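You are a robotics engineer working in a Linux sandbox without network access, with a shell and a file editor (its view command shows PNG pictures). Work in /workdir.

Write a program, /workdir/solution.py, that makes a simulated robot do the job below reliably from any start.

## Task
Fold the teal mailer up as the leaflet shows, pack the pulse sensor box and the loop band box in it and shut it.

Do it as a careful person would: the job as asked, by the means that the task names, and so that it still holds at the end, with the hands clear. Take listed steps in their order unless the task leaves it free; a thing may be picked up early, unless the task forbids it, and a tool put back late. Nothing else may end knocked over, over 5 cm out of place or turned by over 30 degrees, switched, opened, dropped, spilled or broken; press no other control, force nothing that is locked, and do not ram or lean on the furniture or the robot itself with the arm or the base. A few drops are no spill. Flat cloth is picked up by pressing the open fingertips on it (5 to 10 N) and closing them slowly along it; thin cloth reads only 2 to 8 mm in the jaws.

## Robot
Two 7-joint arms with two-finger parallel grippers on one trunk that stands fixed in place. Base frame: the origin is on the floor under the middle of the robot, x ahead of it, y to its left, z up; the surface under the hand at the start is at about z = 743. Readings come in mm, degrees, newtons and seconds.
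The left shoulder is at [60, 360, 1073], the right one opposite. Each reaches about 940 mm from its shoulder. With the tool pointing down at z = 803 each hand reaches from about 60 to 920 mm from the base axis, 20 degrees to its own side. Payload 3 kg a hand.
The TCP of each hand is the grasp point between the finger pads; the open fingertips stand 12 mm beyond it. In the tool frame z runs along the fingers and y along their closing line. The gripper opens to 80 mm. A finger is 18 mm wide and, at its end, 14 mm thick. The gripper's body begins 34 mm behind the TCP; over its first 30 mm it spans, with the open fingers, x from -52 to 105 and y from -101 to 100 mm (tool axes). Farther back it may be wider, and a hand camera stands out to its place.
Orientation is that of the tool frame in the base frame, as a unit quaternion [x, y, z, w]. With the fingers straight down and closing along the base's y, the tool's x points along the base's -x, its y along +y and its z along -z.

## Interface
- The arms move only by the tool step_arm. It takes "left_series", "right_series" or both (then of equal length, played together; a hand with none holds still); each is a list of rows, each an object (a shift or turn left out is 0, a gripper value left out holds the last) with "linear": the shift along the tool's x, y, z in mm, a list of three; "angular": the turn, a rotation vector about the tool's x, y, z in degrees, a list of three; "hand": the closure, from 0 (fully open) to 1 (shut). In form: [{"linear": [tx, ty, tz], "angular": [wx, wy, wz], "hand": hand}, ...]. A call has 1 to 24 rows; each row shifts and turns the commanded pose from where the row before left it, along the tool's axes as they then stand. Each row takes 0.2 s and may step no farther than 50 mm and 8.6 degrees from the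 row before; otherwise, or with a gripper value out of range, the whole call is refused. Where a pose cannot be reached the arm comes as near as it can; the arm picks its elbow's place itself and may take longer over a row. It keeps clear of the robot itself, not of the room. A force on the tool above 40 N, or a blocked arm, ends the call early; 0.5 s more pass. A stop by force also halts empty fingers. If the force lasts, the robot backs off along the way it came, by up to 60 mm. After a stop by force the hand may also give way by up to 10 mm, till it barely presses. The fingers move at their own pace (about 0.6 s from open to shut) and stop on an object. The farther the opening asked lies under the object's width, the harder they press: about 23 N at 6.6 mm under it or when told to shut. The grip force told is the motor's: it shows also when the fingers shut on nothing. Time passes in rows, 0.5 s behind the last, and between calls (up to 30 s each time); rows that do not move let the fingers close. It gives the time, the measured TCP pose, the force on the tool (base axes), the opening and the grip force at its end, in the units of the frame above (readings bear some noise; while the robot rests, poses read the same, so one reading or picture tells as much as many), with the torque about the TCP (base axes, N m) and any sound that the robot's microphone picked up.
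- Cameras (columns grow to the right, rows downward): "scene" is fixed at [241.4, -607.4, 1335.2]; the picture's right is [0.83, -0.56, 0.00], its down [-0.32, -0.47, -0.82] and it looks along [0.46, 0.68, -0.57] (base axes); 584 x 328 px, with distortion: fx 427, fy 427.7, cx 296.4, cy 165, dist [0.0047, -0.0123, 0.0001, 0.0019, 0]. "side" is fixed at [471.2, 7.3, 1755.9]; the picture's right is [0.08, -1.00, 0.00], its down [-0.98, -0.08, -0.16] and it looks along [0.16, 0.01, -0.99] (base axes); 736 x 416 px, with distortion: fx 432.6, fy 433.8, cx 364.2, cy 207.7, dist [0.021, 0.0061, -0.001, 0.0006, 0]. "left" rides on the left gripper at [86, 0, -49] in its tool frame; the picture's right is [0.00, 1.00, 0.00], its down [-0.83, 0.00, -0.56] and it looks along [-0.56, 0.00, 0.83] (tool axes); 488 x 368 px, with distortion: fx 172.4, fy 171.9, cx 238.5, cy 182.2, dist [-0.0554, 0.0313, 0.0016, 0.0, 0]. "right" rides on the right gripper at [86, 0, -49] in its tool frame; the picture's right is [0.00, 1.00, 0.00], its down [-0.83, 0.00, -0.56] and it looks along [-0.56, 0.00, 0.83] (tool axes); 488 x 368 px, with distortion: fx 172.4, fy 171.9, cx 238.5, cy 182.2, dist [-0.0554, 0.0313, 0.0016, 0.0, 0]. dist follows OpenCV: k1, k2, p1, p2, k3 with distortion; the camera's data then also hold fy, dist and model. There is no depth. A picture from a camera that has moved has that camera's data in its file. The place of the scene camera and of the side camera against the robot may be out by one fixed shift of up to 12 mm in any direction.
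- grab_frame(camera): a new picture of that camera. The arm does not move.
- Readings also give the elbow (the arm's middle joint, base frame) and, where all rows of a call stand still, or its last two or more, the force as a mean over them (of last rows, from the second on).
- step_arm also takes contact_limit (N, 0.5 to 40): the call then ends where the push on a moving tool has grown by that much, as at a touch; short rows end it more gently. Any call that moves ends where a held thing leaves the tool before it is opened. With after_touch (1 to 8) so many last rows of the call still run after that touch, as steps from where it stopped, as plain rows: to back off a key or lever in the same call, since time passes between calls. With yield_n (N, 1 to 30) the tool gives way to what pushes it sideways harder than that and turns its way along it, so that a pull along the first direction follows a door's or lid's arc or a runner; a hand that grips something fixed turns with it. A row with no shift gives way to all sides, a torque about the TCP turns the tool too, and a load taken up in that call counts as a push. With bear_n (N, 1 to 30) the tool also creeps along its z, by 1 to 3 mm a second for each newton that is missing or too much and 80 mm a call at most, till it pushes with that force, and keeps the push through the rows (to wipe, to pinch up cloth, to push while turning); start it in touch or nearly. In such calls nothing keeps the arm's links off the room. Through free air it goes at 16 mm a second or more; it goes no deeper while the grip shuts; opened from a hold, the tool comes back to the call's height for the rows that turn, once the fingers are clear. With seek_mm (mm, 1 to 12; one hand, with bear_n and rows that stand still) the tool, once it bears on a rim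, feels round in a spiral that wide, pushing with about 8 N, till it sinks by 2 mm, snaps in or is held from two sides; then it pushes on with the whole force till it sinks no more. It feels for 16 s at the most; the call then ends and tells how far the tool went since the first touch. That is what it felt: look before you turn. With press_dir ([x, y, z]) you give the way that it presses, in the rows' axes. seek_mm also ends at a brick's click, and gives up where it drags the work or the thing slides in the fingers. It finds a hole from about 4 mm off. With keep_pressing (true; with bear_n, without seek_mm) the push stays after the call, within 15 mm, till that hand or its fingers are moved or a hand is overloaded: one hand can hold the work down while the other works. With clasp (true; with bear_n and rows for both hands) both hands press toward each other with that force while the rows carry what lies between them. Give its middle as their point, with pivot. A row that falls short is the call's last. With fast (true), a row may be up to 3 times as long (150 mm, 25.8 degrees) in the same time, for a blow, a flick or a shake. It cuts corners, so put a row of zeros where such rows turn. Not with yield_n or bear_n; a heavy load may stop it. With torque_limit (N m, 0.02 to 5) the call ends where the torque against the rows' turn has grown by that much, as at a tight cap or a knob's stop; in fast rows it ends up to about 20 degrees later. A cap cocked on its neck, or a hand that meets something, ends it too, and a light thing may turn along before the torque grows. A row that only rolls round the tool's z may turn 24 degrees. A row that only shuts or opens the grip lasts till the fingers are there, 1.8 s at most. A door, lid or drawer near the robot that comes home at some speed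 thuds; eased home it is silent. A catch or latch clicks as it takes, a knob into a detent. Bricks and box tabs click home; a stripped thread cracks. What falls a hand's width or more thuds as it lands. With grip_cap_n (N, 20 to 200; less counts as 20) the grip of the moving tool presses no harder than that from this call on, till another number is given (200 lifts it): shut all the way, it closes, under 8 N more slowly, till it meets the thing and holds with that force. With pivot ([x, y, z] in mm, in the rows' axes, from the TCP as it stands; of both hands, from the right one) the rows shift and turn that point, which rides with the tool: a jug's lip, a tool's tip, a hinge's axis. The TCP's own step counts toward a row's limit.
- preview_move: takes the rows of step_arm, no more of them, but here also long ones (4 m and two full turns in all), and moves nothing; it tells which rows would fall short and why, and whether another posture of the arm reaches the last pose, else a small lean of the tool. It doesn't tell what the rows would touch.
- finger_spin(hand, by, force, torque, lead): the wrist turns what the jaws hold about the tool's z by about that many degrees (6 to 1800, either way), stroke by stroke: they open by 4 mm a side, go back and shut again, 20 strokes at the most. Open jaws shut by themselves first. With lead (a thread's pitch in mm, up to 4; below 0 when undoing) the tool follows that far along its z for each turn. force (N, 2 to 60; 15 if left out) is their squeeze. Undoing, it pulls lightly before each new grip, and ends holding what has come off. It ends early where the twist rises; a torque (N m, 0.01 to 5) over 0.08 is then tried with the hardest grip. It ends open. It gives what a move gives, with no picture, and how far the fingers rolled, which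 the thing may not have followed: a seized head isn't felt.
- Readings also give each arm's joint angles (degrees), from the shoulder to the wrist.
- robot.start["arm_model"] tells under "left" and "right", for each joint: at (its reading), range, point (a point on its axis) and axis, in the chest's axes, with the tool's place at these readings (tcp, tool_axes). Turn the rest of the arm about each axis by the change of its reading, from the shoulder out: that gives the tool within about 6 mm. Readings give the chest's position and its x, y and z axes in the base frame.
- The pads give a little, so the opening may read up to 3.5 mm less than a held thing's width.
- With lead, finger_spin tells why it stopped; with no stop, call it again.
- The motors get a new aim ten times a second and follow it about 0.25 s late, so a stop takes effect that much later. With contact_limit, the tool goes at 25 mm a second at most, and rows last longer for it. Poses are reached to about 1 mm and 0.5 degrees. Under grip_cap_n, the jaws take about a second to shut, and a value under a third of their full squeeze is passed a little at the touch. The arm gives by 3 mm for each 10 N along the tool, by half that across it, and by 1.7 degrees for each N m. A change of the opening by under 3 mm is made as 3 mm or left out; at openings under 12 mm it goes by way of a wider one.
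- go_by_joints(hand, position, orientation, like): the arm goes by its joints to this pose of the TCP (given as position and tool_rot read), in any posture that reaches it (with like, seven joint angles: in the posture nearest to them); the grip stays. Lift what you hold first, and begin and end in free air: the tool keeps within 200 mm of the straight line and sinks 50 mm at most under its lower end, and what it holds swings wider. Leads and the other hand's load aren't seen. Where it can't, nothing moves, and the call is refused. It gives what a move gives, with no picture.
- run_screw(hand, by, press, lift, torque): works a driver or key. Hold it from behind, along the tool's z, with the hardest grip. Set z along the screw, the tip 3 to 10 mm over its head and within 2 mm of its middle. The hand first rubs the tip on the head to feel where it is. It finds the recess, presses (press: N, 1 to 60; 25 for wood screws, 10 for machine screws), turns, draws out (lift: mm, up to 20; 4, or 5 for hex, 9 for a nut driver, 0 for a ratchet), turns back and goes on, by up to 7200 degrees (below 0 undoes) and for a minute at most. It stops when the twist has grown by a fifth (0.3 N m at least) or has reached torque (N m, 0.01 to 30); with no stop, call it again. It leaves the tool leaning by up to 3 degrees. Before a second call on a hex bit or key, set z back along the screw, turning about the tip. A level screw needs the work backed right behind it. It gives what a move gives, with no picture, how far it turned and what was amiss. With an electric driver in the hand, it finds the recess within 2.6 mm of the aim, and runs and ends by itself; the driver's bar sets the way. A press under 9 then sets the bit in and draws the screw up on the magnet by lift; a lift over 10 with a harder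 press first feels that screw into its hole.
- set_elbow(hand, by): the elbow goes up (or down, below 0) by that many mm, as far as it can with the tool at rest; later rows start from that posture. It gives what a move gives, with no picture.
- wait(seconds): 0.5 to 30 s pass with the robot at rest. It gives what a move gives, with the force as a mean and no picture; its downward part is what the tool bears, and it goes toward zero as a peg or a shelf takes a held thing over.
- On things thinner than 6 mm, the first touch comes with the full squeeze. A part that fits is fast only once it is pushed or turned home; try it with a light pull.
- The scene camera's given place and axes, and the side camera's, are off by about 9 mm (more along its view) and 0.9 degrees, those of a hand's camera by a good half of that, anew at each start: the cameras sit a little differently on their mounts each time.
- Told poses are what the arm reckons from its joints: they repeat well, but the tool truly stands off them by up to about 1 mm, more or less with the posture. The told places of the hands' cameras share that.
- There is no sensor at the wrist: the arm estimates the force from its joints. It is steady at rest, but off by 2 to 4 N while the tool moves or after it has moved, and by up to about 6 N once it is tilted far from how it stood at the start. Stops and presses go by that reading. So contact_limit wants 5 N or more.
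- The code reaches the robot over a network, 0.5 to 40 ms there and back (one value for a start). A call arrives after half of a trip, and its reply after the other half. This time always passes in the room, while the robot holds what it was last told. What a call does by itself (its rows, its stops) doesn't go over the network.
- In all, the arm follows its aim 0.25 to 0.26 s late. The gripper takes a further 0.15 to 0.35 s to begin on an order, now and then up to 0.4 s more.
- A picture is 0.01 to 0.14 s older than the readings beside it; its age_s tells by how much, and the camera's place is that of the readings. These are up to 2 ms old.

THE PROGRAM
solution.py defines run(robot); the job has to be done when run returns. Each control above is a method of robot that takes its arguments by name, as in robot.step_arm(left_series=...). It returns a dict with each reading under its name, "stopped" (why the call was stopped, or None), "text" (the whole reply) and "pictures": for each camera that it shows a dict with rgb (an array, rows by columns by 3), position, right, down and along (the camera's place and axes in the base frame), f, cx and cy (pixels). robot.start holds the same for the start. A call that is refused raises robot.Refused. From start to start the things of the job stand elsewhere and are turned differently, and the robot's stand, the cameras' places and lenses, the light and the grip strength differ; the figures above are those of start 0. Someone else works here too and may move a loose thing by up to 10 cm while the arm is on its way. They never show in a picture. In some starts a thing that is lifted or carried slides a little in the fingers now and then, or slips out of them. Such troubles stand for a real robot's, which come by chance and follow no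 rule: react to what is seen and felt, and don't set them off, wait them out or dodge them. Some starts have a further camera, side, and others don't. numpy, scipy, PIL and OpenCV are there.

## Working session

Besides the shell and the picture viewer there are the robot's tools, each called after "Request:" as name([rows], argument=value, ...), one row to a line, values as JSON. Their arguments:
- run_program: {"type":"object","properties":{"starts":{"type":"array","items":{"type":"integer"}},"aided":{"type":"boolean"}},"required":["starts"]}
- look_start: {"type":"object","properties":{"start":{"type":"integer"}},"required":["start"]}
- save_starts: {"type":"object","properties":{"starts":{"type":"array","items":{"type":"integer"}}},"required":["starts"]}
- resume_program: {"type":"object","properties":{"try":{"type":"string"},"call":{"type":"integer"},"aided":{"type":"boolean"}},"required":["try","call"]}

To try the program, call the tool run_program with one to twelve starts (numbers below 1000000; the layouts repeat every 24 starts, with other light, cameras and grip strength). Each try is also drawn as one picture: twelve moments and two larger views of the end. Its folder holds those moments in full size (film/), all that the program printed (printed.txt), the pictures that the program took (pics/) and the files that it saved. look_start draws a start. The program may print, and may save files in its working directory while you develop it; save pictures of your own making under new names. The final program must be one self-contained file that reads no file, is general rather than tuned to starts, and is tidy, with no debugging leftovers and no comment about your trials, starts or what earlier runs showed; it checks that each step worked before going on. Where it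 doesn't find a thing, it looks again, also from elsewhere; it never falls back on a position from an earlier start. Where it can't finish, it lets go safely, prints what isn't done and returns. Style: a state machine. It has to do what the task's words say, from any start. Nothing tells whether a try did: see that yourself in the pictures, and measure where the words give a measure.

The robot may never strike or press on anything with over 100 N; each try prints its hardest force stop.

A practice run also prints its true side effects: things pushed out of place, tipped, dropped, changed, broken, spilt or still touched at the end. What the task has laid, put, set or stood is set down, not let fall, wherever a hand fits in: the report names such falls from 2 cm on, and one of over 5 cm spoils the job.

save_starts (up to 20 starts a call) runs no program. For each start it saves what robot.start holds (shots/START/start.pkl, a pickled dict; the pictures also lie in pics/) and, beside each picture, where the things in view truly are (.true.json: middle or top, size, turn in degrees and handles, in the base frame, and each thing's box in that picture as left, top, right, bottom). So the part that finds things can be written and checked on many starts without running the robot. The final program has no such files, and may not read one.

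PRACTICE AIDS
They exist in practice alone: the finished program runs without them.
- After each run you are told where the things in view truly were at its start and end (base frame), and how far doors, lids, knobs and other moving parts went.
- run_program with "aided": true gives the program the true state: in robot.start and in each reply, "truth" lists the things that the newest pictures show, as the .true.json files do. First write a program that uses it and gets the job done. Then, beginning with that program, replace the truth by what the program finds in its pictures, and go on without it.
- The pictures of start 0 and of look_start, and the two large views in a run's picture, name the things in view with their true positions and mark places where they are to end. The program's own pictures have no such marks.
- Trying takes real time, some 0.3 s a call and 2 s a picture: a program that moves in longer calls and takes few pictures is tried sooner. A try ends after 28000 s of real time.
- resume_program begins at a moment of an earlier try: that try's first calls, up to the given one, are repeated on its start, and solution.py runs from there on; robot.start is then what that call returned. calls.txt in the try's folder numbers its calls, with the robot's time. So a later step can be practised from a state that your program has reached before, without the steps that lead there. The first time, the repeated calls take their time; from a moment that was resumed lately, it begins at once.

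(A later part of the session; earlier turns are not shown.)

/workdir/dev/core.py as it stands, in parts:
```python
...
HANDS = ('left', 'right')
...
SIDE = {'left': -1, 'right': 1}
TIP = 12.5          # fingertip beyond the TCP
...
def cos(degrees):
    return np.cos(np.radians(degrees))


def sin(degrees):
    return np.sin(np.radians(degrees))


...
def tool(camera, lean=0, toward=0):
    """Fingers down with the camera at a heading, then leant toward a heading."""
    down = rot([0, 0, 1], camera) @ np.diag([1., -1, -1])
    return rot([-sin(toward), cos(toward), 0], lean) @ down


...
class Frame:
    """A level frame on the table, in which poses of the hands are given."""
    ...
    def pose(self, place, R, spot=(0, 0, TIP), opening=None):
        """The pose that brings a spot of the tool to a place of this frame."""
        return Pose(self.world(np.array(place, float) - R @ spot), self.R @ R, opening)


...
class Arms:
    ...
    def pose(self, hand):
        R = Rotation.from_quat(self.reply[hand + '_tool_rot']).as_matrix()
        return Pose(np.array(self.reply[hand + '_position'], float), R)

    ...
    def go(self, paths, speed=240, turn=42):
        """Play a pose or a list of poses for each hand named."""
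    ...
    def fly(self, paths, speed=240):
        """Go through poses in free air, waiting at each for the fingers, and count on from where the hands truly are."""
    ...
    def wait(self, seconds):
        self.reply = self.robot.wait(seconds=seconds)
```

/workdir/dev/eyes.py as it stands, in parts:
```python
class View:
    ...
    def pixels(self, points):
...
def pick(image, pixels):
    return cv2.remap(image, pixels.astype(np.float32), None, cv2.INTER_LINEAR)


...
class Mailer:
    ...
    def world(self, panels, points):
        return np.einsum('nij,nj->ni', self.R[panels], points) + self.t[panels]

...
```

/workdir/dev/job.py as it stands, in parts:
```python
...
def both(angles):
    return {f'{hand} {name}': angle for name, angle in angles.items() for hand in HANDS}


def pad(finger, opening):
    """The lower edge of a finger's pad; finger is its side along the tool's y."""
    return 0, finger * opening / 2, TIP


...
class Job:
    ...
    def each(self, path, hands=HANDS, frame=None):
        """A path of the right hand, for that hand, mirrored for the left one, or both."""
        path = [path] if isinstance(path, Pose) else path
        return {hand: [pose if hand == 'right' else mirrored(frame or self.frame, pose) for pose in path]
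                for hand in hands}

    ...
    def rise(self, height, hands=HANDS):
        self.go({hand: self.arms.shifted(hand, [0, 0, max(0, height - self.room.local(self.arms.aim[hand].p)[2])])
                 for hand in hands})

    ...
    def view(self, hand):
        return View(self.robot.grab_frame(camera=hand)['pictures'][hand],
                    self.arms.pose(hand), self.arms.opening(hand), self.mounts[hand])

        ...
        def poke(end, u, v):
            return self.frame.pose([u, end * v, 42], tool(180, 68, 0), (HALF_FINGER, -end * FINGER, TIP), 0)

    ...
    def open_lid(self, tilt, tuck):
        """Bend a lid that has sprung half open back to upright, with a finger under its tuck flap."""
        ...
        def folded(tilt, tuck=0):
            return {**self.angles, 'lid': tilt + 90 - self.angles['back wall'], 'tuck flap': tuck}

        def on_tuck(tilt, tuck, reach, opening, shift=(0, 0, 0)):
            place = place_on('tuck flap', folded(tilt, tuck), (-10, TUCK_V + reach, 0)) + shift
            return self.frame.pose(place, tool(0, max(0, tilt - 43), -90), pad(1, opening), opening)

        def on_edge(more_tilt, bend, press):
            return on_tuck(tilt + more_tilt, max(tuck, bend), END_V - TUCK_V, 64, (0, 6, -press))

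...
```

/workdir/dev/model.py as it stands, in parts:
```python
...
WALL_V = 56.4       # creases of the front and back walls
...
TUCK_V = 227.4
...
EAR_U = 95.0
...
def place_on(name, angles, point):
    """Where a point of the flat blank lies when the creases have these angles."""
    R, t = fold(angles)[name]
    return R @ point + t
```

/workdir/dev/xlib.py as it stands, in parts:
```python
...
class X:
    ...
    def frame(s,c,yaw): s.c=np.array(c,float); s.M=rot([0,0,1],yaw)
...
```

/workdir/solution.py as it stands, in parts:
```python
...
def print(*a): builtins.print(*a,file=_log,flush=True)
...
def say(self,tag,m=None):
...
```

```bash
cd /workdir && cat dev/core.py dev/model.py
```

```text
"""Fold the teal mailer, pack the two small boxes in it and shut it.

Lengths are in mm and angles in degrees. Most poses are given in the mailer's
frame: the origin lies on the table under the middle of its floor, u points to
its right, v toward its lid and w up.
"""
import re
from collections import Counter, namedtuple
from contextlib import suppress

import cv2
import numpy as np
from scipy.optimize import least_squares
from scipy.spatial.transform import Rotation

HANDS = ('left', 'right')
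HAND = {-1: 'left', 1: 'right'}
SIDE = {'left': -1, 'right': 1}
TIP = 12.5          # fingertip beyond the TCP
FINGER = 13.5       # thickness of a fingertip
HALF_FINGER = 8.5   # half of its width
WIDE = 80.0
EASY_POSTURE = [0, 0, 0, 140, 37, 40, 0]

Pose = namedtuple('Pose', 'p R opening', defaults=[None])


class Trouble(Exception):
    """A step did not go as it should."""


def cos(degrees):
    return np.cos(np.radians(degrees))


def sin(degrees):
    return np.sin(np.radians(degrees))


def wrap(degrees, period=360):
    return (degrees + period / 2) % period - period / 2


def heading(vector):
    return np.degrees(np.arctan2(vector[1], vector[0]))


def rot(axis, degrees):
    return cv2.Rodrigues(np.array(axis, float) * np.radians(degrees))[0]


def tool(camera, lean=0, toward=0):
    """Fingers down with the camera at a heading, then leant toward a heading."""
    down = rot([0, 0, 1], camera) @ np.diag([1., -1, -1])
    return rot([-sin(toward), cos(toward), 0], lean) @ down


def between(first, last, count):
    return np.linspace(first, last, count + 1)[1:]


def step(start, end):
    """The shift and the turn from one pose to another, in the axes of the first."""
    return (end.p - start.p) @ start.R, Rotation.from_matrix(start.R.T @ end.R).as_rotvec(degrees=True)


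def blend(starts, ends, count):
    """So many even rows from one pose of each hand to another."""
    steps = {hand: step(starts[hand], end) for hand, end in ends.items()}
    return [{hand: Pose(starts[hand].p + starts[hand].R @ shift * part, starts[hand].R @ rot(twist, part),
                        ends[hand].opening) for hand, (shift, twist) in steps.items()}
            for part in between(0, 1, max(1, int(np.ceil(count - 1e-6))))]


def lowest(pose, opening):
    """The height of the lowest corner of a hand."""
    corners = [(x * HALF_FINGER, y * (opening / 2 + FINGER), TIP) for x in (-1, 1) for y in (-1, 1)]
    corners += [(x * 21, y * 102, -40) for x in (-1, 1) for y in (-1, 1)] + [(-52, 0, -44), (95, 0, -50)]
    return pose.p[2] + min(corners @ pose.R[2])


class Frame:
    """A level frame on the table, in which poses of the hands are given."""

    def __init__(self, x, y, z, yaw=0):
        self.origin = np.array([x, y, z], float)
        self.yaw = yaw
        self.R = rot([0, 0, 1], yaw)

    def world(self, points):
        return self.origin + np.asarray(points, float) @ self.R.T

    def local(self, points):
        return (np.asarray(points, float) - self.origin) @ self.R

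    def pose(self, place, R, spot=(0, 0, TIP), opening=None):
        """The pose that brings a spot of the tool to a place of this frame."""
        return Pose(self.world(np.array(place, float) - R @ spot), self.R @ R, opening)


def mirrored(frame, pose):
    """The left hand's counterpart of a pose of the right hand."""
    flip = frame.R @ np.diag([-1., 1, 1]) @ frame.R.T
    return Pose(frame.origin + flip @ (pose.p - frame.origin), flip @ pose.R @ np.diag([1., -1, 1]), pose.opening)


class Arms:
    """Moves the hands along waypoints."""

    def __init__(self, robot):
        self.robot = robot
        self.reply = robot.start
        self.table = 755
        self.clicks = 0
        self.aim = {hand: self.pose(hand) for hand in HANDS}

    def pose(self, hand):
        R = Rotation.from_quat(self.reply[hand + '_tool_rot']).as_matrix()
        return Pose(np.array(self.reply[hand + '_position'], float), R)

    def spot(self, hand, spot=(0, 0, TIP)):
        p, R, _ = self.pose(hand)
        return p + R @ spot

    def opening(self, hand):
        return self.reply[hand + '_gripper_width']

    def lag(self, hand):
        """How far the hand is held back from where it aims."""
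        return self.pose(hand).p - self.aim[hand].p

    def shifted(self, hand, shift=(0, 0, 0), opening=None):
        return Pose(self.aim[hand].p + shift, self.aim[hand].R, opening)

    def rows(self, paths, speed, turn):
        """The poses of the hands for each row along the paths; near the table they sink slowly."""
        widest = {hand: max(self.opening(hand), *(pose.opening or 0 for pose in path)) for hand, path in paths.items()}
        rows = [self.aim]
        for k in range(max(map(len, paths.values()))):
            goals = {hand: path[min(k, len(path) - 1)] for hand, path in paths.items()}
            seconds = max(max(np.linalg.norm(step(rows[-1][hand], goal), axis=1) / (speed, turn))
                          for hand, goal in goals.items())
            for row in blend(rows[-1], goals, seconds / 0.2):
                heights = [[min(lowest(at[hand], widest[hand]), self.table + 25) for at in (rows[-1], row)] for hand in row]
                rows += blend(rows[-1], row, max(before - after for before, after in heights) / 5)
        return rows[1:]

    def go(self, paths, speed=240, turn=42):
        """Play a pose or a list of poses for each hand named."""
        rows = self.rows({hand: [path] if isinstance(path, Pose) else path
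                          for hand, path in paths.items()}, speed, turn)
        jolts = 0
        while rows:
            series = {hand: [] for hand in rows[0]}
            for row in rows[:24]:
                for hand, pose in row.items():
                    shift, twist = step(self.aim[hand], pose)
                    series[hand].append({'linear': shift.tolist(), 'angular': twist.tolist()})
                    if pose.opening is not None:
                        series[hand][-1]['hand'] = float(np.clip(1 - pose.opening / WIDE, 0, 1))
                self.aim.update(row)
            self.reply = self.robot.step_arm(**{hand + '_series': series[hand] for hand in series})
            self.clicks += str(self.reply.get('heard')).count('click')
            fault = self.reply['stopped'] or ('out of reach' in self.reply['text'] and 'out of reach')
            if not fault:
                rows = rows[24:]
                continue
            wanted, self.aim = self.aim, {hand: self.pose(hand) for hand in HANDS}
            # Card that slides out of the fingers, or jolts a hand that holds still, is no reason to stop.
            stop = re.search(r'row (\d+) \((\w+) hand\)', fault)
            jolts += 'left the tool' not in fault
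            if not stop or jolts > 2 or ('left the tool' not in fault and stop[2] in paths):
                raise Trouble(f'a move ended early: {fault}')
            rows = [{**wanted, **row} for row in rows[min(int(stop[1]), len(rows)) - 1:]]
            rows[:1] = self.rows({hand: [pose] for hand, pose in rows[0].items()}, 15, turn)

    def fly(self, paths, speed=240):
        """Go through poses in free air, waiting at each for the fingers, and count on from where the hands truly are."""
        paths = {hand: [path] if isinstance(path, Pose) else path for hand, path in paths.items()}
        openings = {hand: self.opening(hand) for hand in paths}
        padded = {hand: [] for hand in paths}
        for k in range(max(map(len, paths.values()))):
            goals = {hand: path[min(k, len(path) - 1)] for hand, path in paths.items()}
            wanted = {hand: openings[hand] if goal.opening is None else goal.opening for hand, goal in goals.items()}
            moving = any(abs(wanted[hand] - openings[hand]) > 3 for hand in paths)
            openings = wanted
            for hand, goal in goals.items():
                padded[hand] += [goal] * (5 if moving else 1)
        self.go(padded, speed)
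        self.aim.update({hand: self.pose(hand) for hand in paths})

    def unwind(self, hand):
        """Bring an elbow that has drifted sideways back over its shoulder, with the hand in its place."""
        if abs(self.reply[hand + '_joint angles'][2]) > 20:
            with suppress(self.robot.Refused):
                self.reply = self.robot.go_by_joints(hand=hand, position=self.reply[hand + '_position'],
                                                     orientation=self.reply[hand + '_tool_rot'], like=EASY_POSTURE)
                self.aim[hand] = self.pose(hand)

    def feel_down(self, hand, depth):
        """Lower a hand bit by bit, till it presses lightly on something or has gone this deep."""
        for _ in range(int(depth / 1.5)):
            self.go({hand: self.shifted(hand, [0, 0, -1.5])})
            if self.lag(hand)[2] > 2:
                break

    def grip(self, hand, opening):
        self.go({hand: self.shifted(hand, opening=opening)})

    def wait(self, seconds):
        self.reply = self.robot.wait(seconds=seconds)


CARD = 3.0
WALL_V = 56.4       # creases of the front and back walls
LID_V = 117.8
TUCK_V = 227.4
END_V = 282.0
EAR_U = 95.0
WING_U = 87.0
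SIDE_U = 98.2       # creases of a side flap: outer wall, wall top, inner wall
TOP_U = 159.3
INNER_U = 166.2
END_U = 225.0

BOXES = {'pulse sensor box': (80, 50, 18), 'loop band box': (90, 48, 17)}
BERTHS = {'pulse sensor box': -35, 'loop band box': 35}     # u of their places in the mailer
EARS = (' front ear', ' back ear')

Box = namedtuple('Box', 'frame size misfit')
Panel = namedtuple('Panel', 'parent crease outward outline')


def cut_blank():
    """The flat blank; each panel follows the one that it hangs on."""
    def box(u0, u1, v0, v1):
        return [(u0, v0), (u1, v0), (u1, v1), (u0, v1)]

    def add(name, parent, crease, outward, outline, side=1):
        mirror = np.array([side, 1.])
        panels[name] = Panel(parent, np.append(crease * mirror, CARD / 2),
                             np.append(outward * mirror, 0), outline * mirror)

    panels = {}
    corner = [(81.5, TUCK_V)] + [(61.5 + 20 * cos(a), END_V - 20 + 20 * sin(a)) for a in (0, 30, 60, 90)]
    ear = np.array([(EAR_U, 59.5), (146.5, 59.5), (146.5, 99.5), (121, 114.5), (EAR_U, 114.5)])
    wing = [(WING_U, 119), (102, 125.5), (117, 137), (128.5, 151), (138, 167), (138, 202.5), (WING_U, 220)]
    inner = [(INNER_U, -53), (END_U, -51), (END_U, 51), (INNER_U, 53)]
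    add('floor', None, (0, 0), (0, 0), box(-SIDE_U, SIDE_U, -WALL_V, WALL_V))
    add('front wall', 'floor', (0, -WALL_V), (0, -1), box(-EAR_U, EAR_U, -117.3, -WALL_V))
    add('back wall', 'floor', (0, WALL_V), (0, 1), box(-EAR_U, EAR_U, WALL_V, LID_V))
    add('lid', 'back wall', (0, LID_V), (0, 1), box(-WING_U, WING_U, LID_V, TUCK_V))
    add('tuck flap', 'lid', (0, TUCK_V), (0, 1), corner + [(-u, v) for u, v in corner[::-1]])
    for side, name in HAND.items():
        add(name + ' front ear', 'front wall', (EAR_U, 0), (1, 0), ear * (1, -1), side)
        add(name + ' back ear', 'back wall', (EAR_U, 0), (1, 0), ear, side)
        add(name + ' lid wing', 'lid', (WING_U, 0), (1, 0), wing, side)
        add(name + ' outer wall', 'floor', (SIDE_U, 0), (1, 0), box(SIDE_U, TOP_U, -WALL_V, WALL_V), side)
        add(name + ' wall top', name + ' outer wall', (TOP_U, 0), (1, 0), box(TOP_U, INNER_U, -53, 53), side)
        add(name + ' inner wall', name + ' wall top', (INNER_U, 0), (1, 0), inner, side)
    return panels


PANELS = cut_blank()
CREASES = list(PANELS)[1:]


def fold(angles):
    """For each panel, the turn and shift that take it from the flat blank to its place."""
    places = {None: (np.eye(3), np.zeros(3))}
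    for name, panel in PANELS.items():
        R, t = places[panel.parent]
        turn = rot([panel.outward[1], -panel.outward[0], 0], angles.get(name, 0))
        places[name] = R @ turn, t + R @ (panel.crease - turn @ panel.crease)
    return places


def place_on(name, angles, point):
    """Where a point of the flat blank lies when the creases have these angles."""
    R, t = fold(angles)[name]
    return R @ point + t
```

```bash
cd /workdir && cat dev/eyes.py
```

```text
class View:
    """A picture of a hand's camera. The mount, which all pictures of that camera share, tells by
    how much the camera is shifted and turned from its told place."""

    def __init__(self, picture, hand, opening, mount):
        self.rgb = np.asarray(picture['rgb'], np.float32)
        self.position = np.array(picture['position'], float)
        self.axes = np.array([picture[key] for key in ('right', 'down', 'along')], float)
        self.focus = np.array([picture['f'], picture.get('fy', picture['f'])])
        self.centre = np.array([picture['cx'], picture['cy']])
        self.dist = picture.get('dist', np.zeros(5))
        self.mount = mount
        self.clear = self.beside_hand(hand, opening)
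        self.tint = self.rgb[..., 1] - self.rgb[..., 0]
        red, green, blue = np.moveaxis(np.log(cv2.GaussianBlur(self.rgb, (0, 0), 0.6) + 4), -1, 0)
        self.redness, self.yellowness = red - green, green - blue
        self.teal = np.where(closed(-self.redness) > 0.35, 1, -1).astype(np.float32) * self.clear
        # A cut edge in front of other card shows as a thin line that is not teal.
        self.seams = (1 - np.maximum(self.tint, 0) / np.maximum(closed(self.tint), 1) - 0.08) * (self.teal > 0)

    def beside_hand(self, hand, opening):
        """1 for the pixels that the hand itself does not cover."""
        xy = (np.indices(self.rgb.shape[1::-1]).T - self.centre) / self.focus
        rays = (xy @ self.axes[:2] + self.axes[2]) @ hand.R
        eye = (self.position - hand.p) @ hand.R
        _, y, z = np.moveaxis(eye + rays * (10 - eye[0]) / np.minimum(rays[..., :1], -1e-3), -1, 0)
        finger = (z < TIP + 5) & (abs(y) > 0.38 * opening - 2) & (abs(y) < opening / 2 + 26 - z / 2)
        return 1 - (finger | (z < -29)).astype(np.float32)

    def pixels(self, points):
        d = ((points - self.position) @ self.axes.T - self.mount[:3]) @ rot(self.mount[3:], 1)
        depth = np.maximum(d[..., 2], 1e-3)
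        x, y = d[..., 0] / depth, d[..., 1] / depth
        k1, k2, p1, p2, k3 = self.dist
        r2 = np.minimum(x * x + y * y, 3.5)
        gain = 1 + r2 * (k1 + r2 * (k2 + r2 * k3))
        bent = np.stack([x * gain + 2 * p1 * x * y + p2 * (r2 + 2 * x * x),
                         y * gain + 2 * p2 * x * y + p1 * (r2 + 2 * y * y)], -1)
        return np.clip(bent, -9, 9) * self.focus + self.centre

    def sample(self, image, points):
        return pick(image, self.pixels(points))


def pick(image, pixels):
    return cv2.remap(image, pixels.astype(np.float32), None, cv2.INTER_LINEAR)


def closed(image):
    return cv2.morphologyEx(image, cv2.MORPH_CLOSE, np.ones((5, 5)))


def unit(vectors):
    return vectors / (np.linalg.norm(vectors, axis=-1, keepdims=True) + 1e-9)


def within(panel, points):
    """Which points of the flat blank lie on a panel."""
    sides = np.roll(panel.outline, 1, 0) - panel.outline
    normals = sides[:, ::-1] * (1, -1)
    beyond = points[..., :2] @ normals.T > (panel.outline * normals).sum(1)
    return beyond.all(-1) | ~beyond.any(-1)


def edge_marks():
    """Points along the panels' cut edges and creases: panel number, place, outward direction, whether on a crease."""
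    marks = []
    for k, panel in enumerate(PANELS.values()):
        for a, b in zip(panel.outline, np.roll(panel.outline, 1, 0)):
            outward = unit((b - a)[::-1] * (1, -1))
            outward *= np.sign(outward @ (a - panel.outline.mean(0)))
            for p in np.linspace(a, b, 2 + int(np.linalg.norm(b - a) / MARK_STEP))[1:-1]:
                beyond = [name for name, other in PANELS.items() if within(other, p + outward)]
                if beyond in ([], [panel.parent]):
                    marks.append((k, (*p, CARD / 2), (*outward, 0), bool(beyond)))
    return [np.array(column) for column in zip(*marks)]


MARK_STEP = 5
MARKS = edge_marks()


class Mailer:
    """The mailer at some place and with some angles of its creases, to be compared with pictures."""

    def __init__(self, frame, angles):
        self.frame, self.angles = frame, angles
        places = fold(angles)
        self.R = np.array([frame.R @ places[name][0] for name in PANELS])
        self.t = frame.world([places[name][1] for name in PANELS])

    def bent(self, angles):
        return Mailer(self.frame, {**self.angles, **angles})

    def world(self, panels, points):
        return np.einsum('nij,nj->ni', self.R[panels], points) + self.t[panels]

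    def visible_edges(self, view):
        """The marks that a camera sees, with their pixels and their outward directions in the picture."""
        panels, points, outward, crease = MARKS
        eyes = np.einsum('kji,kj->ki', self.R, view.position - self.t)
        sight, along = eyes[panels] - points, np.cross(outward, (0, 0, 1))
        rim = unit(np.cross(along, sight))
        points = points + CARD / 2 * np.where(crease[:, None], rim * np.sign((rim * outward).sum(1))[:, None],
                                              np.sign(sight) * (0, 0, 1))
        world = self.world(panels, points)
        facing = dict(zip(PANELS, eyes[:, 2] > CARD / 2))
        seen = ~crease | np.array([facing[name] != facing.get(PANELS[name].parent) for name in PANELS])[panels]
        for k, panel in enumerate(PANELS.values()):
            local = (world - self.t[k]) @ self.R[k]
            part = ([[0.2], [CARD - 0.2]] - local[:, 2]) / (eyes[k, 2] - local[:, 2])
            covers = (part > 0.003) & (part < 1) & within(panel, local + part[..., None] * (eyes[k] - local))
            seen &= ~covers.any(0) | (panels == k)
        pixels, ahead, aside = (view.pixels(self.world(panels, points + d)) for d in (0, along, outward))
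        normals = unit((ahead - pixels)[:, ::-1] * (1, -1))
        normals *= np.sign((normals * (aside - pixels)).sum(1))[:, None]
        seen &= pick(view.clear, pixels + np.multiply.outer((-4, 0, 4), normals)).min(0) == 1
        return seen, points[seen], pixels[seen], normals[seen]

    def match_edges(self, view, reach):
        """For the visible marks: where within reach the teal ends most sharply, and how sharply (0 to 1)."""
        marks, points, pixels, normals = self.visible_edges(view)
        panels = MARKS[0][marks]
        if not len(panels):
            return panels, points, pixels, normals, np.zeros(0)
        offsets = np.arange(-2 * reach - 1, 2 * reach + 1.1, 0.25)
        profiles = sum(pick(view.tint, (pixels + k * normals[:, ::-1] * (1, -1))[:, None] + offsets[:, None] * normals[:, None])
                       for k in (-1, 0, 1)) / 3
        drops = profiles[:, :-6] - profiles[:, 6:]
        peaks = (drops[:, 1:-1] >= drops[:, :-2]) & (drops[:, 1:-1] >= drops[:, 2:])
        sharp = peaks * np.clip(2 * drops[:, 1:-1] / np.maximum(profiles[:, 1:-7], 30) - 0.15, 0, 1)
        sharp *= (profiles[:, :-8] > 12) * np.exp(-(offsets[4:-4] / reach) ** 2 / 2)
        return panels, points, pixels + offsets[4:-4][sharp.argmax(1), None] * normals, normals, sharp.max(1)

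    def silhouette(self, view):
        mask = np.zeros(view.teal.shape, np.uint8)
        for R, t, panel in zip(self.R, self.t, PANELS.values()):
            corners = view.pixels(panel.outline @ R[:, :2].T + t + R[:, 2] * CARD / 2)
            cv2.fillConvexPoly(mask, np.round(corners * 16).astype(np.int32), 1, shift=4)
        return mask > 0

    def seams(self, view):
        """The pixels near which the cut edges that face a camera lie."""
        marks = self.visible_edges(view)[0]
        panels, points, outward, crease = (column[marks] for column in MARKS)
        world = self.world(panels, points)
        shown = ~crease & ((unit(view.position - world) * (self.world(panels, points + outward) - world)).sum(1) > 0.1)
        mask = np.zeros(view.teal.shape, np.uint8)
        places = np.round(view.pixels(world[shown])[:, ::-1]).astype(int)
        mask[tuple(np.clip(places, 0, np.array(mask.shape) - 1).T)] = 1
        return cv2.dilate(mask, None) > 0

    def score(self, views):
        """How well the pictures bear this shape out."""
        return sum(view.teal[self.silhouette(view)].sum() + 4 * view.seams[self.seams(view)].sum() for view in views)

    def agreement(self, views):
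        """The share of the visible edges that the pictures show in their places."""
        sharp = np.concatenate([self.match_edges(view, 1)[-1] for view in views])
        return (sharp > 0.3).sum() / max(len(sharp), 100)

    def sought(self, views, reach, turn):
        """The same shape at the place nearby where it covers the most teal."""
        panels, points, outward, _ = (column[::3] for column in MARKS)
        body = self.frame.local(self.world(panels, points - outward * np.resize((2, 6, 12, 24), (len(panels), 1))))
        frame = self.frame
        for reach, stride, turn, notch in ((reach, 16, turn, 8), (16, 4, 8, 2)):
            shifts = np.mgrid[-reach:reach + 1:stride, -reach:reach + 1:stride, 0:1].reshape(3, -1).T
            options = []
            for twist in range(-turn, turn + 1, notch):
                points = Frame(*frame.origin, frame.yaw + twist).world(body) + shifts[:, None]
                gain = sum(view.sample(view.teal, points).mean(1) for view in views)
                gain -= 3e-4 * (np.linalg.norm(shifts, axis=1) + 2 * abs(twist))
                options.append((gain.max(), *(frame.origin + shifts[gain.argmax()]), wrap(frame.yaw + twist)))
            frame = Frame(*max(options)[1:])
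        return Mailer(frame, self.angles)

    def refined(self, views, reaches, creases=(), mounts=()):
        """The shape nearby whose edges fit the pictures best. The creases and mounts given are adjusted too."""
        start = np.concatenate([self.frame.origin, [self.frame.yaw], [self.angles[name] for name in creases], *mounts])
        play = np.array([20, 20, 10 * bool(mounts), 10] + [3] * len(creases) + [5, 5, 5, .6, .6, .6] * len(mounts))
        free = np.diag(play)[play > 0]

        def shape(change):
            place, angles, *shifts = np.split(start + change @ free, [4, 4 + len(creases), 10 + len(creases)])
            for mount, shift in zip(mounts, shifts):
                mount[:] = shift
            return Mailer(Frame(*place), {**self.angles, **dict(zip(creases, angles))})

        def misfit(change):
            mailer = shape(change)
            return np.concatenate([((view.pixels(mailer.world(panels, points)) - found) * normals).sum(1)
                                   for view, (panels, points, found, normals, _) in zip(views, matches)])

        change, nudges = np.zeros(len(free)), np.eye(len(free))
        for reach in reaches:
            matches = [shape(change).match_edges(view, reach) for view in views]
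            miss = misfit(change)
            slopes = np.array([misfit(change + 0.01 * nudge) - miss for nudge in nudges]) / 0.01
            weights = np.concatenate([match[-1] for match in matches]) ** 2 / (reach ** 2 + 4 * miss ** 2)
            change -= np.linalg.solve(slopes * weights @ slopes.T + nudges, slopes * weights @ miss + change)
        return shape(change)

    def followed(self, views, meant, loose):
        """The mailer as the pictures show it after a step that was meant to bring some of its loose creases to given angles."""
        def best(options):
            return max(options, key=lambda option: option.score(views))

        options = []
        for guess in [self.bent(meant), self][:1 + bool(meant)]:
            mailer = best(start.refined(views, (8, 6, 4, 3, 2), {'back wall'} & {*loose})
                          for start in (guess, guess.sought(views, 112, 40)))
            for name in meant:
                low, high = sorted((self.angles[name], meant[name]))
                mailer = best([mailer] + [mailer.bent({name: angle}) for angle in np.arange(low - 10, high + 9, 4)])
            options.append(mailer.refined(views, (3, 2, 1.5, 1, 1), loose))
        return best(options)


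def table_edge(views, z):
    """The table's front edge as its x at y = 0 and its slope."""
    xs, ys = np.arange(300, 900, 2.), np.arange(-500, 501, 5.)
    grid = np.stack(np.broadcast_arrays(xs[:, None], ys, z), -1)
    votes = 0
    for view in views:
        top = cv2.GaussianBlur(view.sample(view.rgb, grid), (0, 0), 1)
        r, g, b = np.moveaxis(np.log(top + 4), -1, 0)
        warm = (r - b > 0.15) & (r > 4)
        ref = [np.median(c[150:][warm[150:]]) for c in (r - g, g - b, g)]
        table = (abs(r - g - ref[0]) < .08) & (abs(g - b - ref[1]) < .1) & (abs(g - ref[2]) < .35)
        off = ~table & (g - r < .25) & (view.sample(view.clear, grid) == 1)
        votes = votes + (np.roll(table, -2, 0) & np.roll(table, -6, 0) & np.roll(off, 2, 0) & np.roll(off, 6, 0))
    votes = cv2.GaussianBlur(votes.astype(np.float32), (0, 0), 1)
    return max((votes[np.round((x + k * ys - 300) / 2).astype(int), np.arange(len(ys))].sum(), x, k)
               for x in range(380, 640) for k in np.arange(-.15, .15, .005))[1:]


def table_end(views, frame, side):
    """The y at which the table ends at the dark gap before a side wall; the frame lies square to its front edge."""
    us = side * np.arange(440, 701, 2.)
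    grid = frame.world(np.stack(np.broadcast_arrays(us, np.arange(-60, 200, 5.)[:, None], 0), -1))
    drops = np.zeros(len(us))
    for view in views:
        light = np.log(view.sample(view.rgb, grid).sum(-1) + 12)
        clear = view.sample(view.clear, grid) == 1
        drop = (light[:, :-6] - light[:, 6:]) * (clear[:, :-6] & clear[:, 6:])
        drops[3:-3] = np.maximum(drops[3:-3], np.percentile(drop, 35, axis=0))
    return frame.world([us[drops.argmax() if drops.max() > 0.07 else -1], 0, 0])[1]


def box_colour(view, name):
    """The pixels that have the colour of a box: dark red for the pulse sensor, orange for the loop band."""
    redness, yellowness = (hue - np.median(hue[(view.teal < 0) & (view.yellowness > 0)])
                           for hue in (view.redness, view.yellowness))
    return ((redness > 0.3) & (view.rgb[..., 0] > 30) & ((yellowness > 0.15) == (name == 'loop band box'))) * view.clear


def box_outline(view, name):
    """The pixels round a box with its white label, or None if the picture does not show it."""
    coloured = box_colour(view, name).astype(np.uint8)
    count, labels, stats, _ = cv2.connectedComponentsWithStats(cv2.morphologyEx(coloured, cv2.MORPH_OPEN, None))
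    if count < 2 or stats[1:, cv2.CC_STAT_AREA].max() < 30:
        return None
    patch = labels == 1 + stats[1:, cv2.CC_STAT_AREA].argmax()
    radius = cv2.minEnclosingCircle(cv2.findNonZero(patch.astype(np.uint8)))[1]
    away = cv2.distanceTransform((~patch).astype(np.uint8), cv2.DIST_L2, 3) / radius
    blue = cv2.GaussianBlur(view.rgb[..., 2], (0, 0), 0.7)
    white = (blue > 1.25 * np.percentile(blue[(away > 1) & (away < 1.8)], 70)) & (view.teal < 0)
    _, labels = cv2.connectedComponents(closed((coloured | white) & (away < 1.1)))
    return cv2.convexHull(cv2.findNonZero((labels == labels[patch][0]).astype(np.uint8)))[:, 0]


def fit_box(view, name, z):
    """A box that lies at this height, flat or on its long side, or None."""
    outline = box_outline(view, name)
    if outline is None:
        return None
    directions = np.array([(cos(a), sin(a)) for a in range(0, 360, 10)]).T
    extents = (outline @ directions).max(0) + 0.5
    ray = (outline.mean(0) - view.centre) / view.focus @ view.axes[:2] + view.axes[2]
    if ray[2] > -0.2:
        return None
    x, y, _ = view.position + ray * (z + 10 - view.position[2]) / ray[2]
    length, width, height = BOXES[name]
    boxes = []
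    for size, doubt in (((length, width, height), 1), ((length, height, width), 2)):
        corners = (np.indices((2, 2, 2)).reshape(3, -1).T - (0.5, 0.5, 0)) * size
        for yaw in (0, 60, 120):
            fit = least_squares(lambda p: (view.pixels(Frame(p[0], p[1], z, p[2]).world(corners)) @ directions).max(0) - extents,
                                (x, y, yaw), loss='soft_l1', max_nfev=25)
            boxes.append(Box(Frame(*fit.x[:2], z, wrap(fit.x[2], 180)), size,
                             doubt * abs(fit.fun).mean() / np.ptp(outline, axis=0).max()))
    return min(boxes, key=lambda box: box.misfit)
```

```bash
cd /workdir && mkdir -p bak/dev_072 && cp dev/{core,model,eyes,job,dbg}.py bak/dev_072/ && cat dev/dbg.py && cat dev/x5.py && grep -n "HAND\b" dev/{core,model,eyes,job,dbg}.py; grep -n "\.spot(" dev/{core,model,eyes,job,dbg}.py; python3 -m pyflakes --version; python3 -m pylint --version; awk 'length>125{print FILENAME": "FNR": "length}' dev/{core,model,eyes,job}.py
```

```text
import sys, pickle, base64, builtins, traceback, re
np.set_printoptions(suppress=True,linewidth=200)
_log=open('log.txt','w')
def print(*a): builtins.print(*a,file=_log,flush=True)
TRACE=[]
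class Spy:
    def __init__(s,r): s.r=r; s.start=r.start; s.Refused=r.Refused; s.calls=0; s.T={}; s.seen={}; s.pics=[]; s.note(r.start)
    def note(s,r):
        if 'left_position' in r:
            s.last=r
            for h in HANDS:
                TRACE.append((s.calls,s.__dict__.get('state'),h,r[h+'_joint angles'],r[h+'_elbow'],r[h+'_position']))
        s.clock=s.calls+1; N={t['name'].replace('teal mailer ',''):t for t in r.get('truth') or []}
        if 'teal mailer' in N and not N['teal mailer']['tilt']:
            m=N['teal mailer']; f=Frame(*m['centre'],m['yaw']); L=dict(N)
            def put(n,a):
                if n not in N: N[n]={'now':a}
            for h in HANDS:
                for c,p,g in ((' front ear','front wall',-1),(' back ear','back wall',1),(' lid wing','lid',1)):
                    if h+c in L and (p!='lid' or 'back wall' in N):
                        a=np.array(L[h+c]['axis'])@f.R*-SIDE[h]; put(p,np.degrees(np.arctan2(g*a[2],a[1]))%360-(N['back wall']['now'] if p=='lid' else 0) if abs(a[2])>.1 or a[1]<0 else 0)
                if h+' wall top' in L: q=f.local(L[h+' wall top']['pivot']); put(h+' outer wall',np.degrees(np.arctan2(q[2],abs(q[0])-SIDE_U)))
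        for n in (*BOXES,'teal mailer'):
            if n in N and n in s.T:
                a,b=np.array(s.T[n]['centre']),np.array(N[n]['centre']); near=min(np.linalg.norm(np.array(s.last[h+'_position'])-c) for h in HANDS for c in (a,b))
                if np.linalg.norm(a-b)>(12 if n=='teal mailer' else 8) and near>25: print('  ~',s.calls,n,a,'->',b,'hand',round(near),'last seen',s.seen[n])
        for n,t in N.items(): s.T[n]=t; s.seen[n]=s.clock
    def __getattr__(s,n):
        def f(**k):
            r=getattr(s.r,n)(**k)
            s.calls+=1
            if n!='preview_move': s.note(r)
            if n=='grab_frame': s.pics.append((s.calls,k['camera'],r['pictures'][k['camera']],{n:{**t,'age':s.clock-(s.seen[n] or 0)} for n,t in s.T.items()},s.state,{a:b for a,b in s.last.items() if a.endswith(('_position','_tool_rot','_width'))}))
            if n in('step_arm','wait'):
                ex=[l for l in r['text'].split('\n') if not l.startswith(('left_','right_','clock','chest','stops so')) and 'joints allow' not in l and l.strip()]
                if ex: print('  !',s.calls,' | '.join(ex)[:200])
            return r
        return f
AB={'front wall':'F','back wall':'B','lid':'L','tuck flap':'T'}
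for a in HANDS:
    for b,c in (('front ear','f'),('back ear','b'),('outer wall','o'),('wall top','t'),('inner wall','i'),('lid wing','w')): AB[a+' '+b]=a[0]+c
LAG={}; ANG={}
def say(self,tag,m=None):
    if m is not None:
        T=self.robot.T; o=f'{self.robot.calls} {tag} at {m.frame.origin.round(1)} {m.frame.yaw:.1f} '
        if 'teal mailer' in T:
            t=T['teal mailer']; d=-m.frame.local(t['centre']); o+=f"err {d[0]:.1f} {d[1]:.1f} y{wrap(m.frame.yaw-t['yaw']):.1f} "+' '.join(f"{AB[n]}{m.angles[n]:.0f}/{T[n]['now']:.0f}" for n in AB if n in T and self.robot.clock-(self.robot.seen[n] or 0)<4 and abs(m.angles[n]-T[n]['now'])>4)
        return print(o,':',*(f'{AB[n]}{m.angles[n]:.0f}' for n in AB if abs(m.angles[n]-self.angles[n])>3.5 or n in self.meant))
    T=self.robot.T; A=self.arms; out=[f'{self.robot.calls} {tag}']
    for h in HANDS:
        g=A.lag(h)@(self.frame or self.room).R
        if abs(g).max()>.7 and abs(g-LAG.get(h,0)).max()>.8: out.append(h[0]+'lag '+','.join(f'{x:.1f}' for x in g)); LAG[h]=g
        if abs(g).max()<=.7: LAG[h]=0
        if A.reply[h+'_grip_force']>1.5 and A.opening(h)>.2: out.append(f"{h[0]}grip {A.opening(h)}/{A.reply[h+'_grip_force']:.0f}N")
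    if 'teal mailer' in T:
        m=T['teal mailer']; d=(self.frame or self.room).local(m['centre']); dy=wrap(m['yaw']-(self.frame or self.room).yaw)
        if abs(d[:2]).max()>1.2 or abs(dy)>.9 or m['tilt']: out.append(f"| moved {d[0]:.0f},{d[1]:.0f},{d[2]-2:.0f} y{dy:.0f} t{m['tilt']}")
        out.append('| '+' '.join(f"{AB[n]}{T[n]['now']:.0f}"+('' if self.robot.seen[n]==self.robot.clock else '?') for n in AB if n in T and abs(T[n]['now']-(0 if tag[0]=='=' else ANG.get(n,0)))>1.5))
        ANG.update({n:T[n]['now'] for n in AB if n in T and abs(T[n]['now']-ANG.get(n,0))>1.5})
    print(*out)
Job.say=say
real_run=run
class Stop(BaseException): pass
def run(robot):
    global Job
    spy=Spy(robot); count={}; skip=('robot','arms','go','fly','views','seen_at'); Real=Job
    class Job(Real):
        def __init__(s,r):
            Real.__init__(s,r); s.first=None
            if MEM:
                m=pickle.loads(base64.b64decode(MEM)); spy.calls=m['calls']
                vars(s).update(m['job']); s.first=OPT.get('state',m['state']); s.room=Frame(*s.room); s.frame=s.frame and Frame(*s.frame); s.boxes={n:Box(Frame(*b[0]),*b[1:]) for n,b in s.boxes.items()}
                s.arms.aim={h:Pose(*p) for h,p in m['aim'].items()}; s.arms.table=s.room.origin[2]
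                spy.T={**m['T'],**spy.T}; spy.seen={**{n:None for n in m['T']},**spy.seen}
    def wrapped(state):
        def f(job):
            if job.first: n,job.first=job.first,None; return n
            count[state]=count.get(state,0)+1; spy.state=state; F=lambda v:v and (*v.origin,v.yaw)
            J={**{k:v for k,v in vars(job).items() if k not in skip},'room':F(job.room),'frame':F(job.frame),'boxes':{n:(F(b[0]),*b[1:]) for n,b in job.boxes.items()}}
            pickle.dump(dict(state=state,calls=spy.calls,T=spy.T,aim={h:tuple(p) for h,p in job.arms.aim.items()},job=J),open(f'mem_{state}{count[state] if count[state]>1 else ""}.pkl','wb'))
            job.say(f"== {state} t={job.arms.reply['clock']:.0f}")
            if state==OPT.get('stop'): raise Stop
            try: return getattr(Real,state)(job)
            except Trouble: job.say('=TROUBLE'); print('  in',' > '.join(f'{t.name}:{t.line[:60]}' for t in traceback.extract_tb(sys.exc_info()[2])[1:3] if t.name not in('go','fly')),*[np.round(job.arms.reply[h+'_joint angles']) for h in HANDS]); raise
        return f
    for n in STATES: setattr(Job,n,wrapped(n))
    try: real_run(spy)
    except Stop: pass
    except Exception: print('CRASH',traceback.format_exc()[-900:])
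    pickle.dump(spy.pics,open('pics.pkl','wb')); pickle.dump(TRACE,open('trace.pkl','wb'))

_latch=Job.latch; ONCE=set(OPT.get('fault','').split(','))
def latch(self,hand):
    if hand in ONCE:
        ONCE.discard(hand)
        self.go(self.each([self.astride(*p) for p in ((58, 55, 46, 10), (63, 36, 38, 3))],[hand]),12,turn=15)
        self.arms.grip(hand, 70); self.go(self.each([self.astride(63, 60, 70), self.frame.pose([95, -25, 100], tool(-90))], [hand])); self.stand_by([hand])
    else: _latch(self,hand)
Job.latch=latch
DROPS=[int(x) for x in OPT.get('drop','').split(',') if x]
_fly=Arms.fly; _go=Arms.go
def fly(self,paths,speed=240):
    L=sys._getframe(1).f_locals
    if DROPS and 'carry' in L and len(L.get('path',()))==3:
        h=L['hand']; _fly(self,{h:[L['path'][0],L['carry'](L['side']*DROPS.pop(0),-12,77)]}); _fly(self,{h:self.shifted(h,opening=80)}); print('DROPPED')
    _fly(self,paths,speed)
def go(self,paths,speed=240,turn=42):
    L=sys._getframe(1).f_locals
    if 'lid' in ONCE and 'on_lid' in L and speed==30:
        ONCE.discard('lid'); J=L['self']; _go(self,{'right':paths['right'][:2]},30); _go(self,{'right':self.shifted('right',[0,0,60],80)})
        _go(self,{'right':[L['on_lid'](a) for a in (-5,20,40,60,75,86)]},50); self.wait(5); J.rise(150); raise Trouble('sabotaged')
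    _go(self,paths,speed,turn)
Arms.fly=fly; Arms.go=go
dev/core.py:17:HAND = {-1: 'left', 1: 'right'}
dev/model.py:41:    for side, name in HAND.items():
dev/job.py:649:                self.say(f'carry {(self.robot.T[name]["centre"] - self.arms.spot(hand)) @ self.arms.pose(hand).R // 1} {self.robot.T[name]["tilt"]}' if self.robot.T else 'carry')
dev/eyes.py: 127: 128
dev/eyes.py: 205: 128
dev/eyes.py: 289: 129
dev/job.py: 461: 130
dev/job.py: 541: 127
dev/job.py: 649: 178
dev/job.py: 764: 127
python3.13: No module named pyflakes
python3.13: No module named pylint
```

```bash
cd /workdir && dev/rep job.py <<'E'
        def on_lid(tilt):
            return self.frame.pose(place_on('lid', folded(tilt), (-10, TUCK_V - 35, 0)), tool(0), pad(-1, 60), 60)

=====
        def on_lid(tilt):
            return self.frame.pose(place_on('lid', folded(tilt), (-10, TUCK_V - 35, 0)), tool(0), pad(-1, 60), 60)

        def press_home():
            self.go({'right': [on_lid(a) for a in (73, 80, 86, 95)]}, speed=15, turn=15)
            self.say('down')
            self.arms.wait(5)
            self.rise(150)

#####
        if tilt > 25:
            self.open_lid(tilt, tuck)
=====
        if tilt > 72 and tuck > 75:
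            self.fly({'right': on_lid(45)}, speed=120)
            press_home()
            return 'shut_lid'
        if tilt > 25:
            self.open_lid(tilt, tuck)
#####
        self.say('in')
        self.go({'right': [on_lid(a) for a in (73, 80, 86, 95)]}, speed=15, turn=15)
        self.say('down')
        self.arms.wait(5)
        self.rise(150)
        return 'shut_lid'
=====
        self.say('in')
        press_home()
        return 'shut_lid'
#####
        self.meant = {name: 90 for name in both({'outer wall': 90, 'wall top': 90, 'inner wall': 90}) if name in self.loose}
=====
        self.meant = {f'{hand} {part}': 90 for hand in HANDS if hand not in self.latched for part in SIDE_PARTS}
#####
LID_PARTS = ('lid', 'tuck flap', 'left lid wing', 'right lid wing')
=====
SIDE_PARTS = ('outer wall', 'wall top', 'inner wall')
LID_PARTS = ('lid', 'tuck flap', 'left lid wing', 'right lid wing')
#####
self.robot.T[name]["centre"] - self.arms.spot(hand))
=====
self.robot.T[name]["centre"] - self.arms.pose(hand).p)
#####
            self.go(self.each([poke(end, EAR_U + 38 * cos(a), WALL_V - 38 * sin(a)) for a in range(0, 81, 20)], worker), speed=35)
=====
            arc = [poke(end, EAR_U + 38 * cos(a), WALL_V - 38 * sin(a)) for a in range(0, 81, 20)]
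            self.go(self.each(arc, worker), speed=35)
#####
        self.go({'right': [on_edge(2, 55, 3), on_edge(2, 72, 1), on_edge(3, 88, 1), on_tuck(tilt + 5, 106, 48, 64)]}, speed=15)
=====
        self.go({'right': [on_edge(2, 55, 3), on_edge(2, 72, 1), on_edge(3, 88, 1),
                           on_tuck(tilt + 5, 106, 48, 64)]}, speed=15)
E
dev/rep core.py <<'E'
HAND = {-1: 'left', 1: 'right'}
SIDE
=====
SIDE
#####
    def spot(self, hand, spot=(0, 0, TIP)):
        p, R, _ = self.pose(hand)
        return p + R @ spot

    def opening
=====
    def opening
E
dev/rep model.py <<'E'
    for side, name in HAND.items():
=====
    for name, side in SIDE.items():
E
dev/rep eyes.py <<'E'
        profiles = sum(pick(view.tint, (pixels + k * normals[:, ::-1] * (1, -1))[:, None] + offsets[:, None] * normals[:, None])
                       for k in (-1, 0, 1)) / 3
=====
        across, along = offsets[:, None] * normals[:, None], normals[:, ::-1] * (1, -1)
        profiles = sum(pick(view.tint, (pixels + k * along)[:, None] + across) for k in (-1, 0, 1)) / 3
#####
        """The mailer as the pictures show it after a step that was meant to bring some of its loose creases to given angles."""
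=====
        """The mailer as the pictures show it after a step that was meant to bring some creases to given angles."""
#####
            fit = least_squares(lambda p: (view.pixels(Frame(p[0], p[1], z, p[2]).world(corners)) @ directions).max(0) - extents,
                                (x, y, yaw), loss='soft_l1', max_nfev=25)
=====
            fit = least_squares(misfit, (x, y, yaw), args=(corners,), loss='soft_l1', max_nfev=25)
#####
    """A box that lies at this height, flat or on its long side, or None."""
    outline
=====
    """A box that lies at this height, flat or on its long side, or None."""
    def misfit(place, corners):
        return (view.pixels(Frame(*place[:2], z, place[2]).world(corners)) @ directions).max(0) - extents

    outline
E
dev/mk final && wc solution.py && grep -n "say\|robot\.T\|truth" solution.py; python3 - <<'E'
import ast,re,collections
src=open('/workdir/solution.py').read()
t=ast.parse(src)
names=collections.Counter(re.findall(r'[A-Za-z_]\w*',src))
for n in ast.walk(t):
    if isinstance(n,(ast.FunctionDef,ast.ClassDef)) and names[n.name]<2: print('unused',n.name)
    if isinstance(n,ast.Name) and isinstance(n.ctx,ast.Store) and names[n.id]<2: print('unused',n.id,n.lineno)
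for f in ast.walk(t):
    if isinstance(f,ast.FunctionDef):
        loads={n.id for n in ast.walk(f) if isinstance(n,ast.Name) and isinstance(n.ctx,ast.Load)}
        stores={n.id for n in ast.walk(f) if isinstance(n,ast.Name) and isinstance(n.ctx,ast.Store)}|{a.arg for a in f.args.args}
        if stores-loads-{'_','self'}: print(f.name,stores-loads-{'_','self'})
E
```

```text
 1360  7788 66202 solution.py
unused run
```

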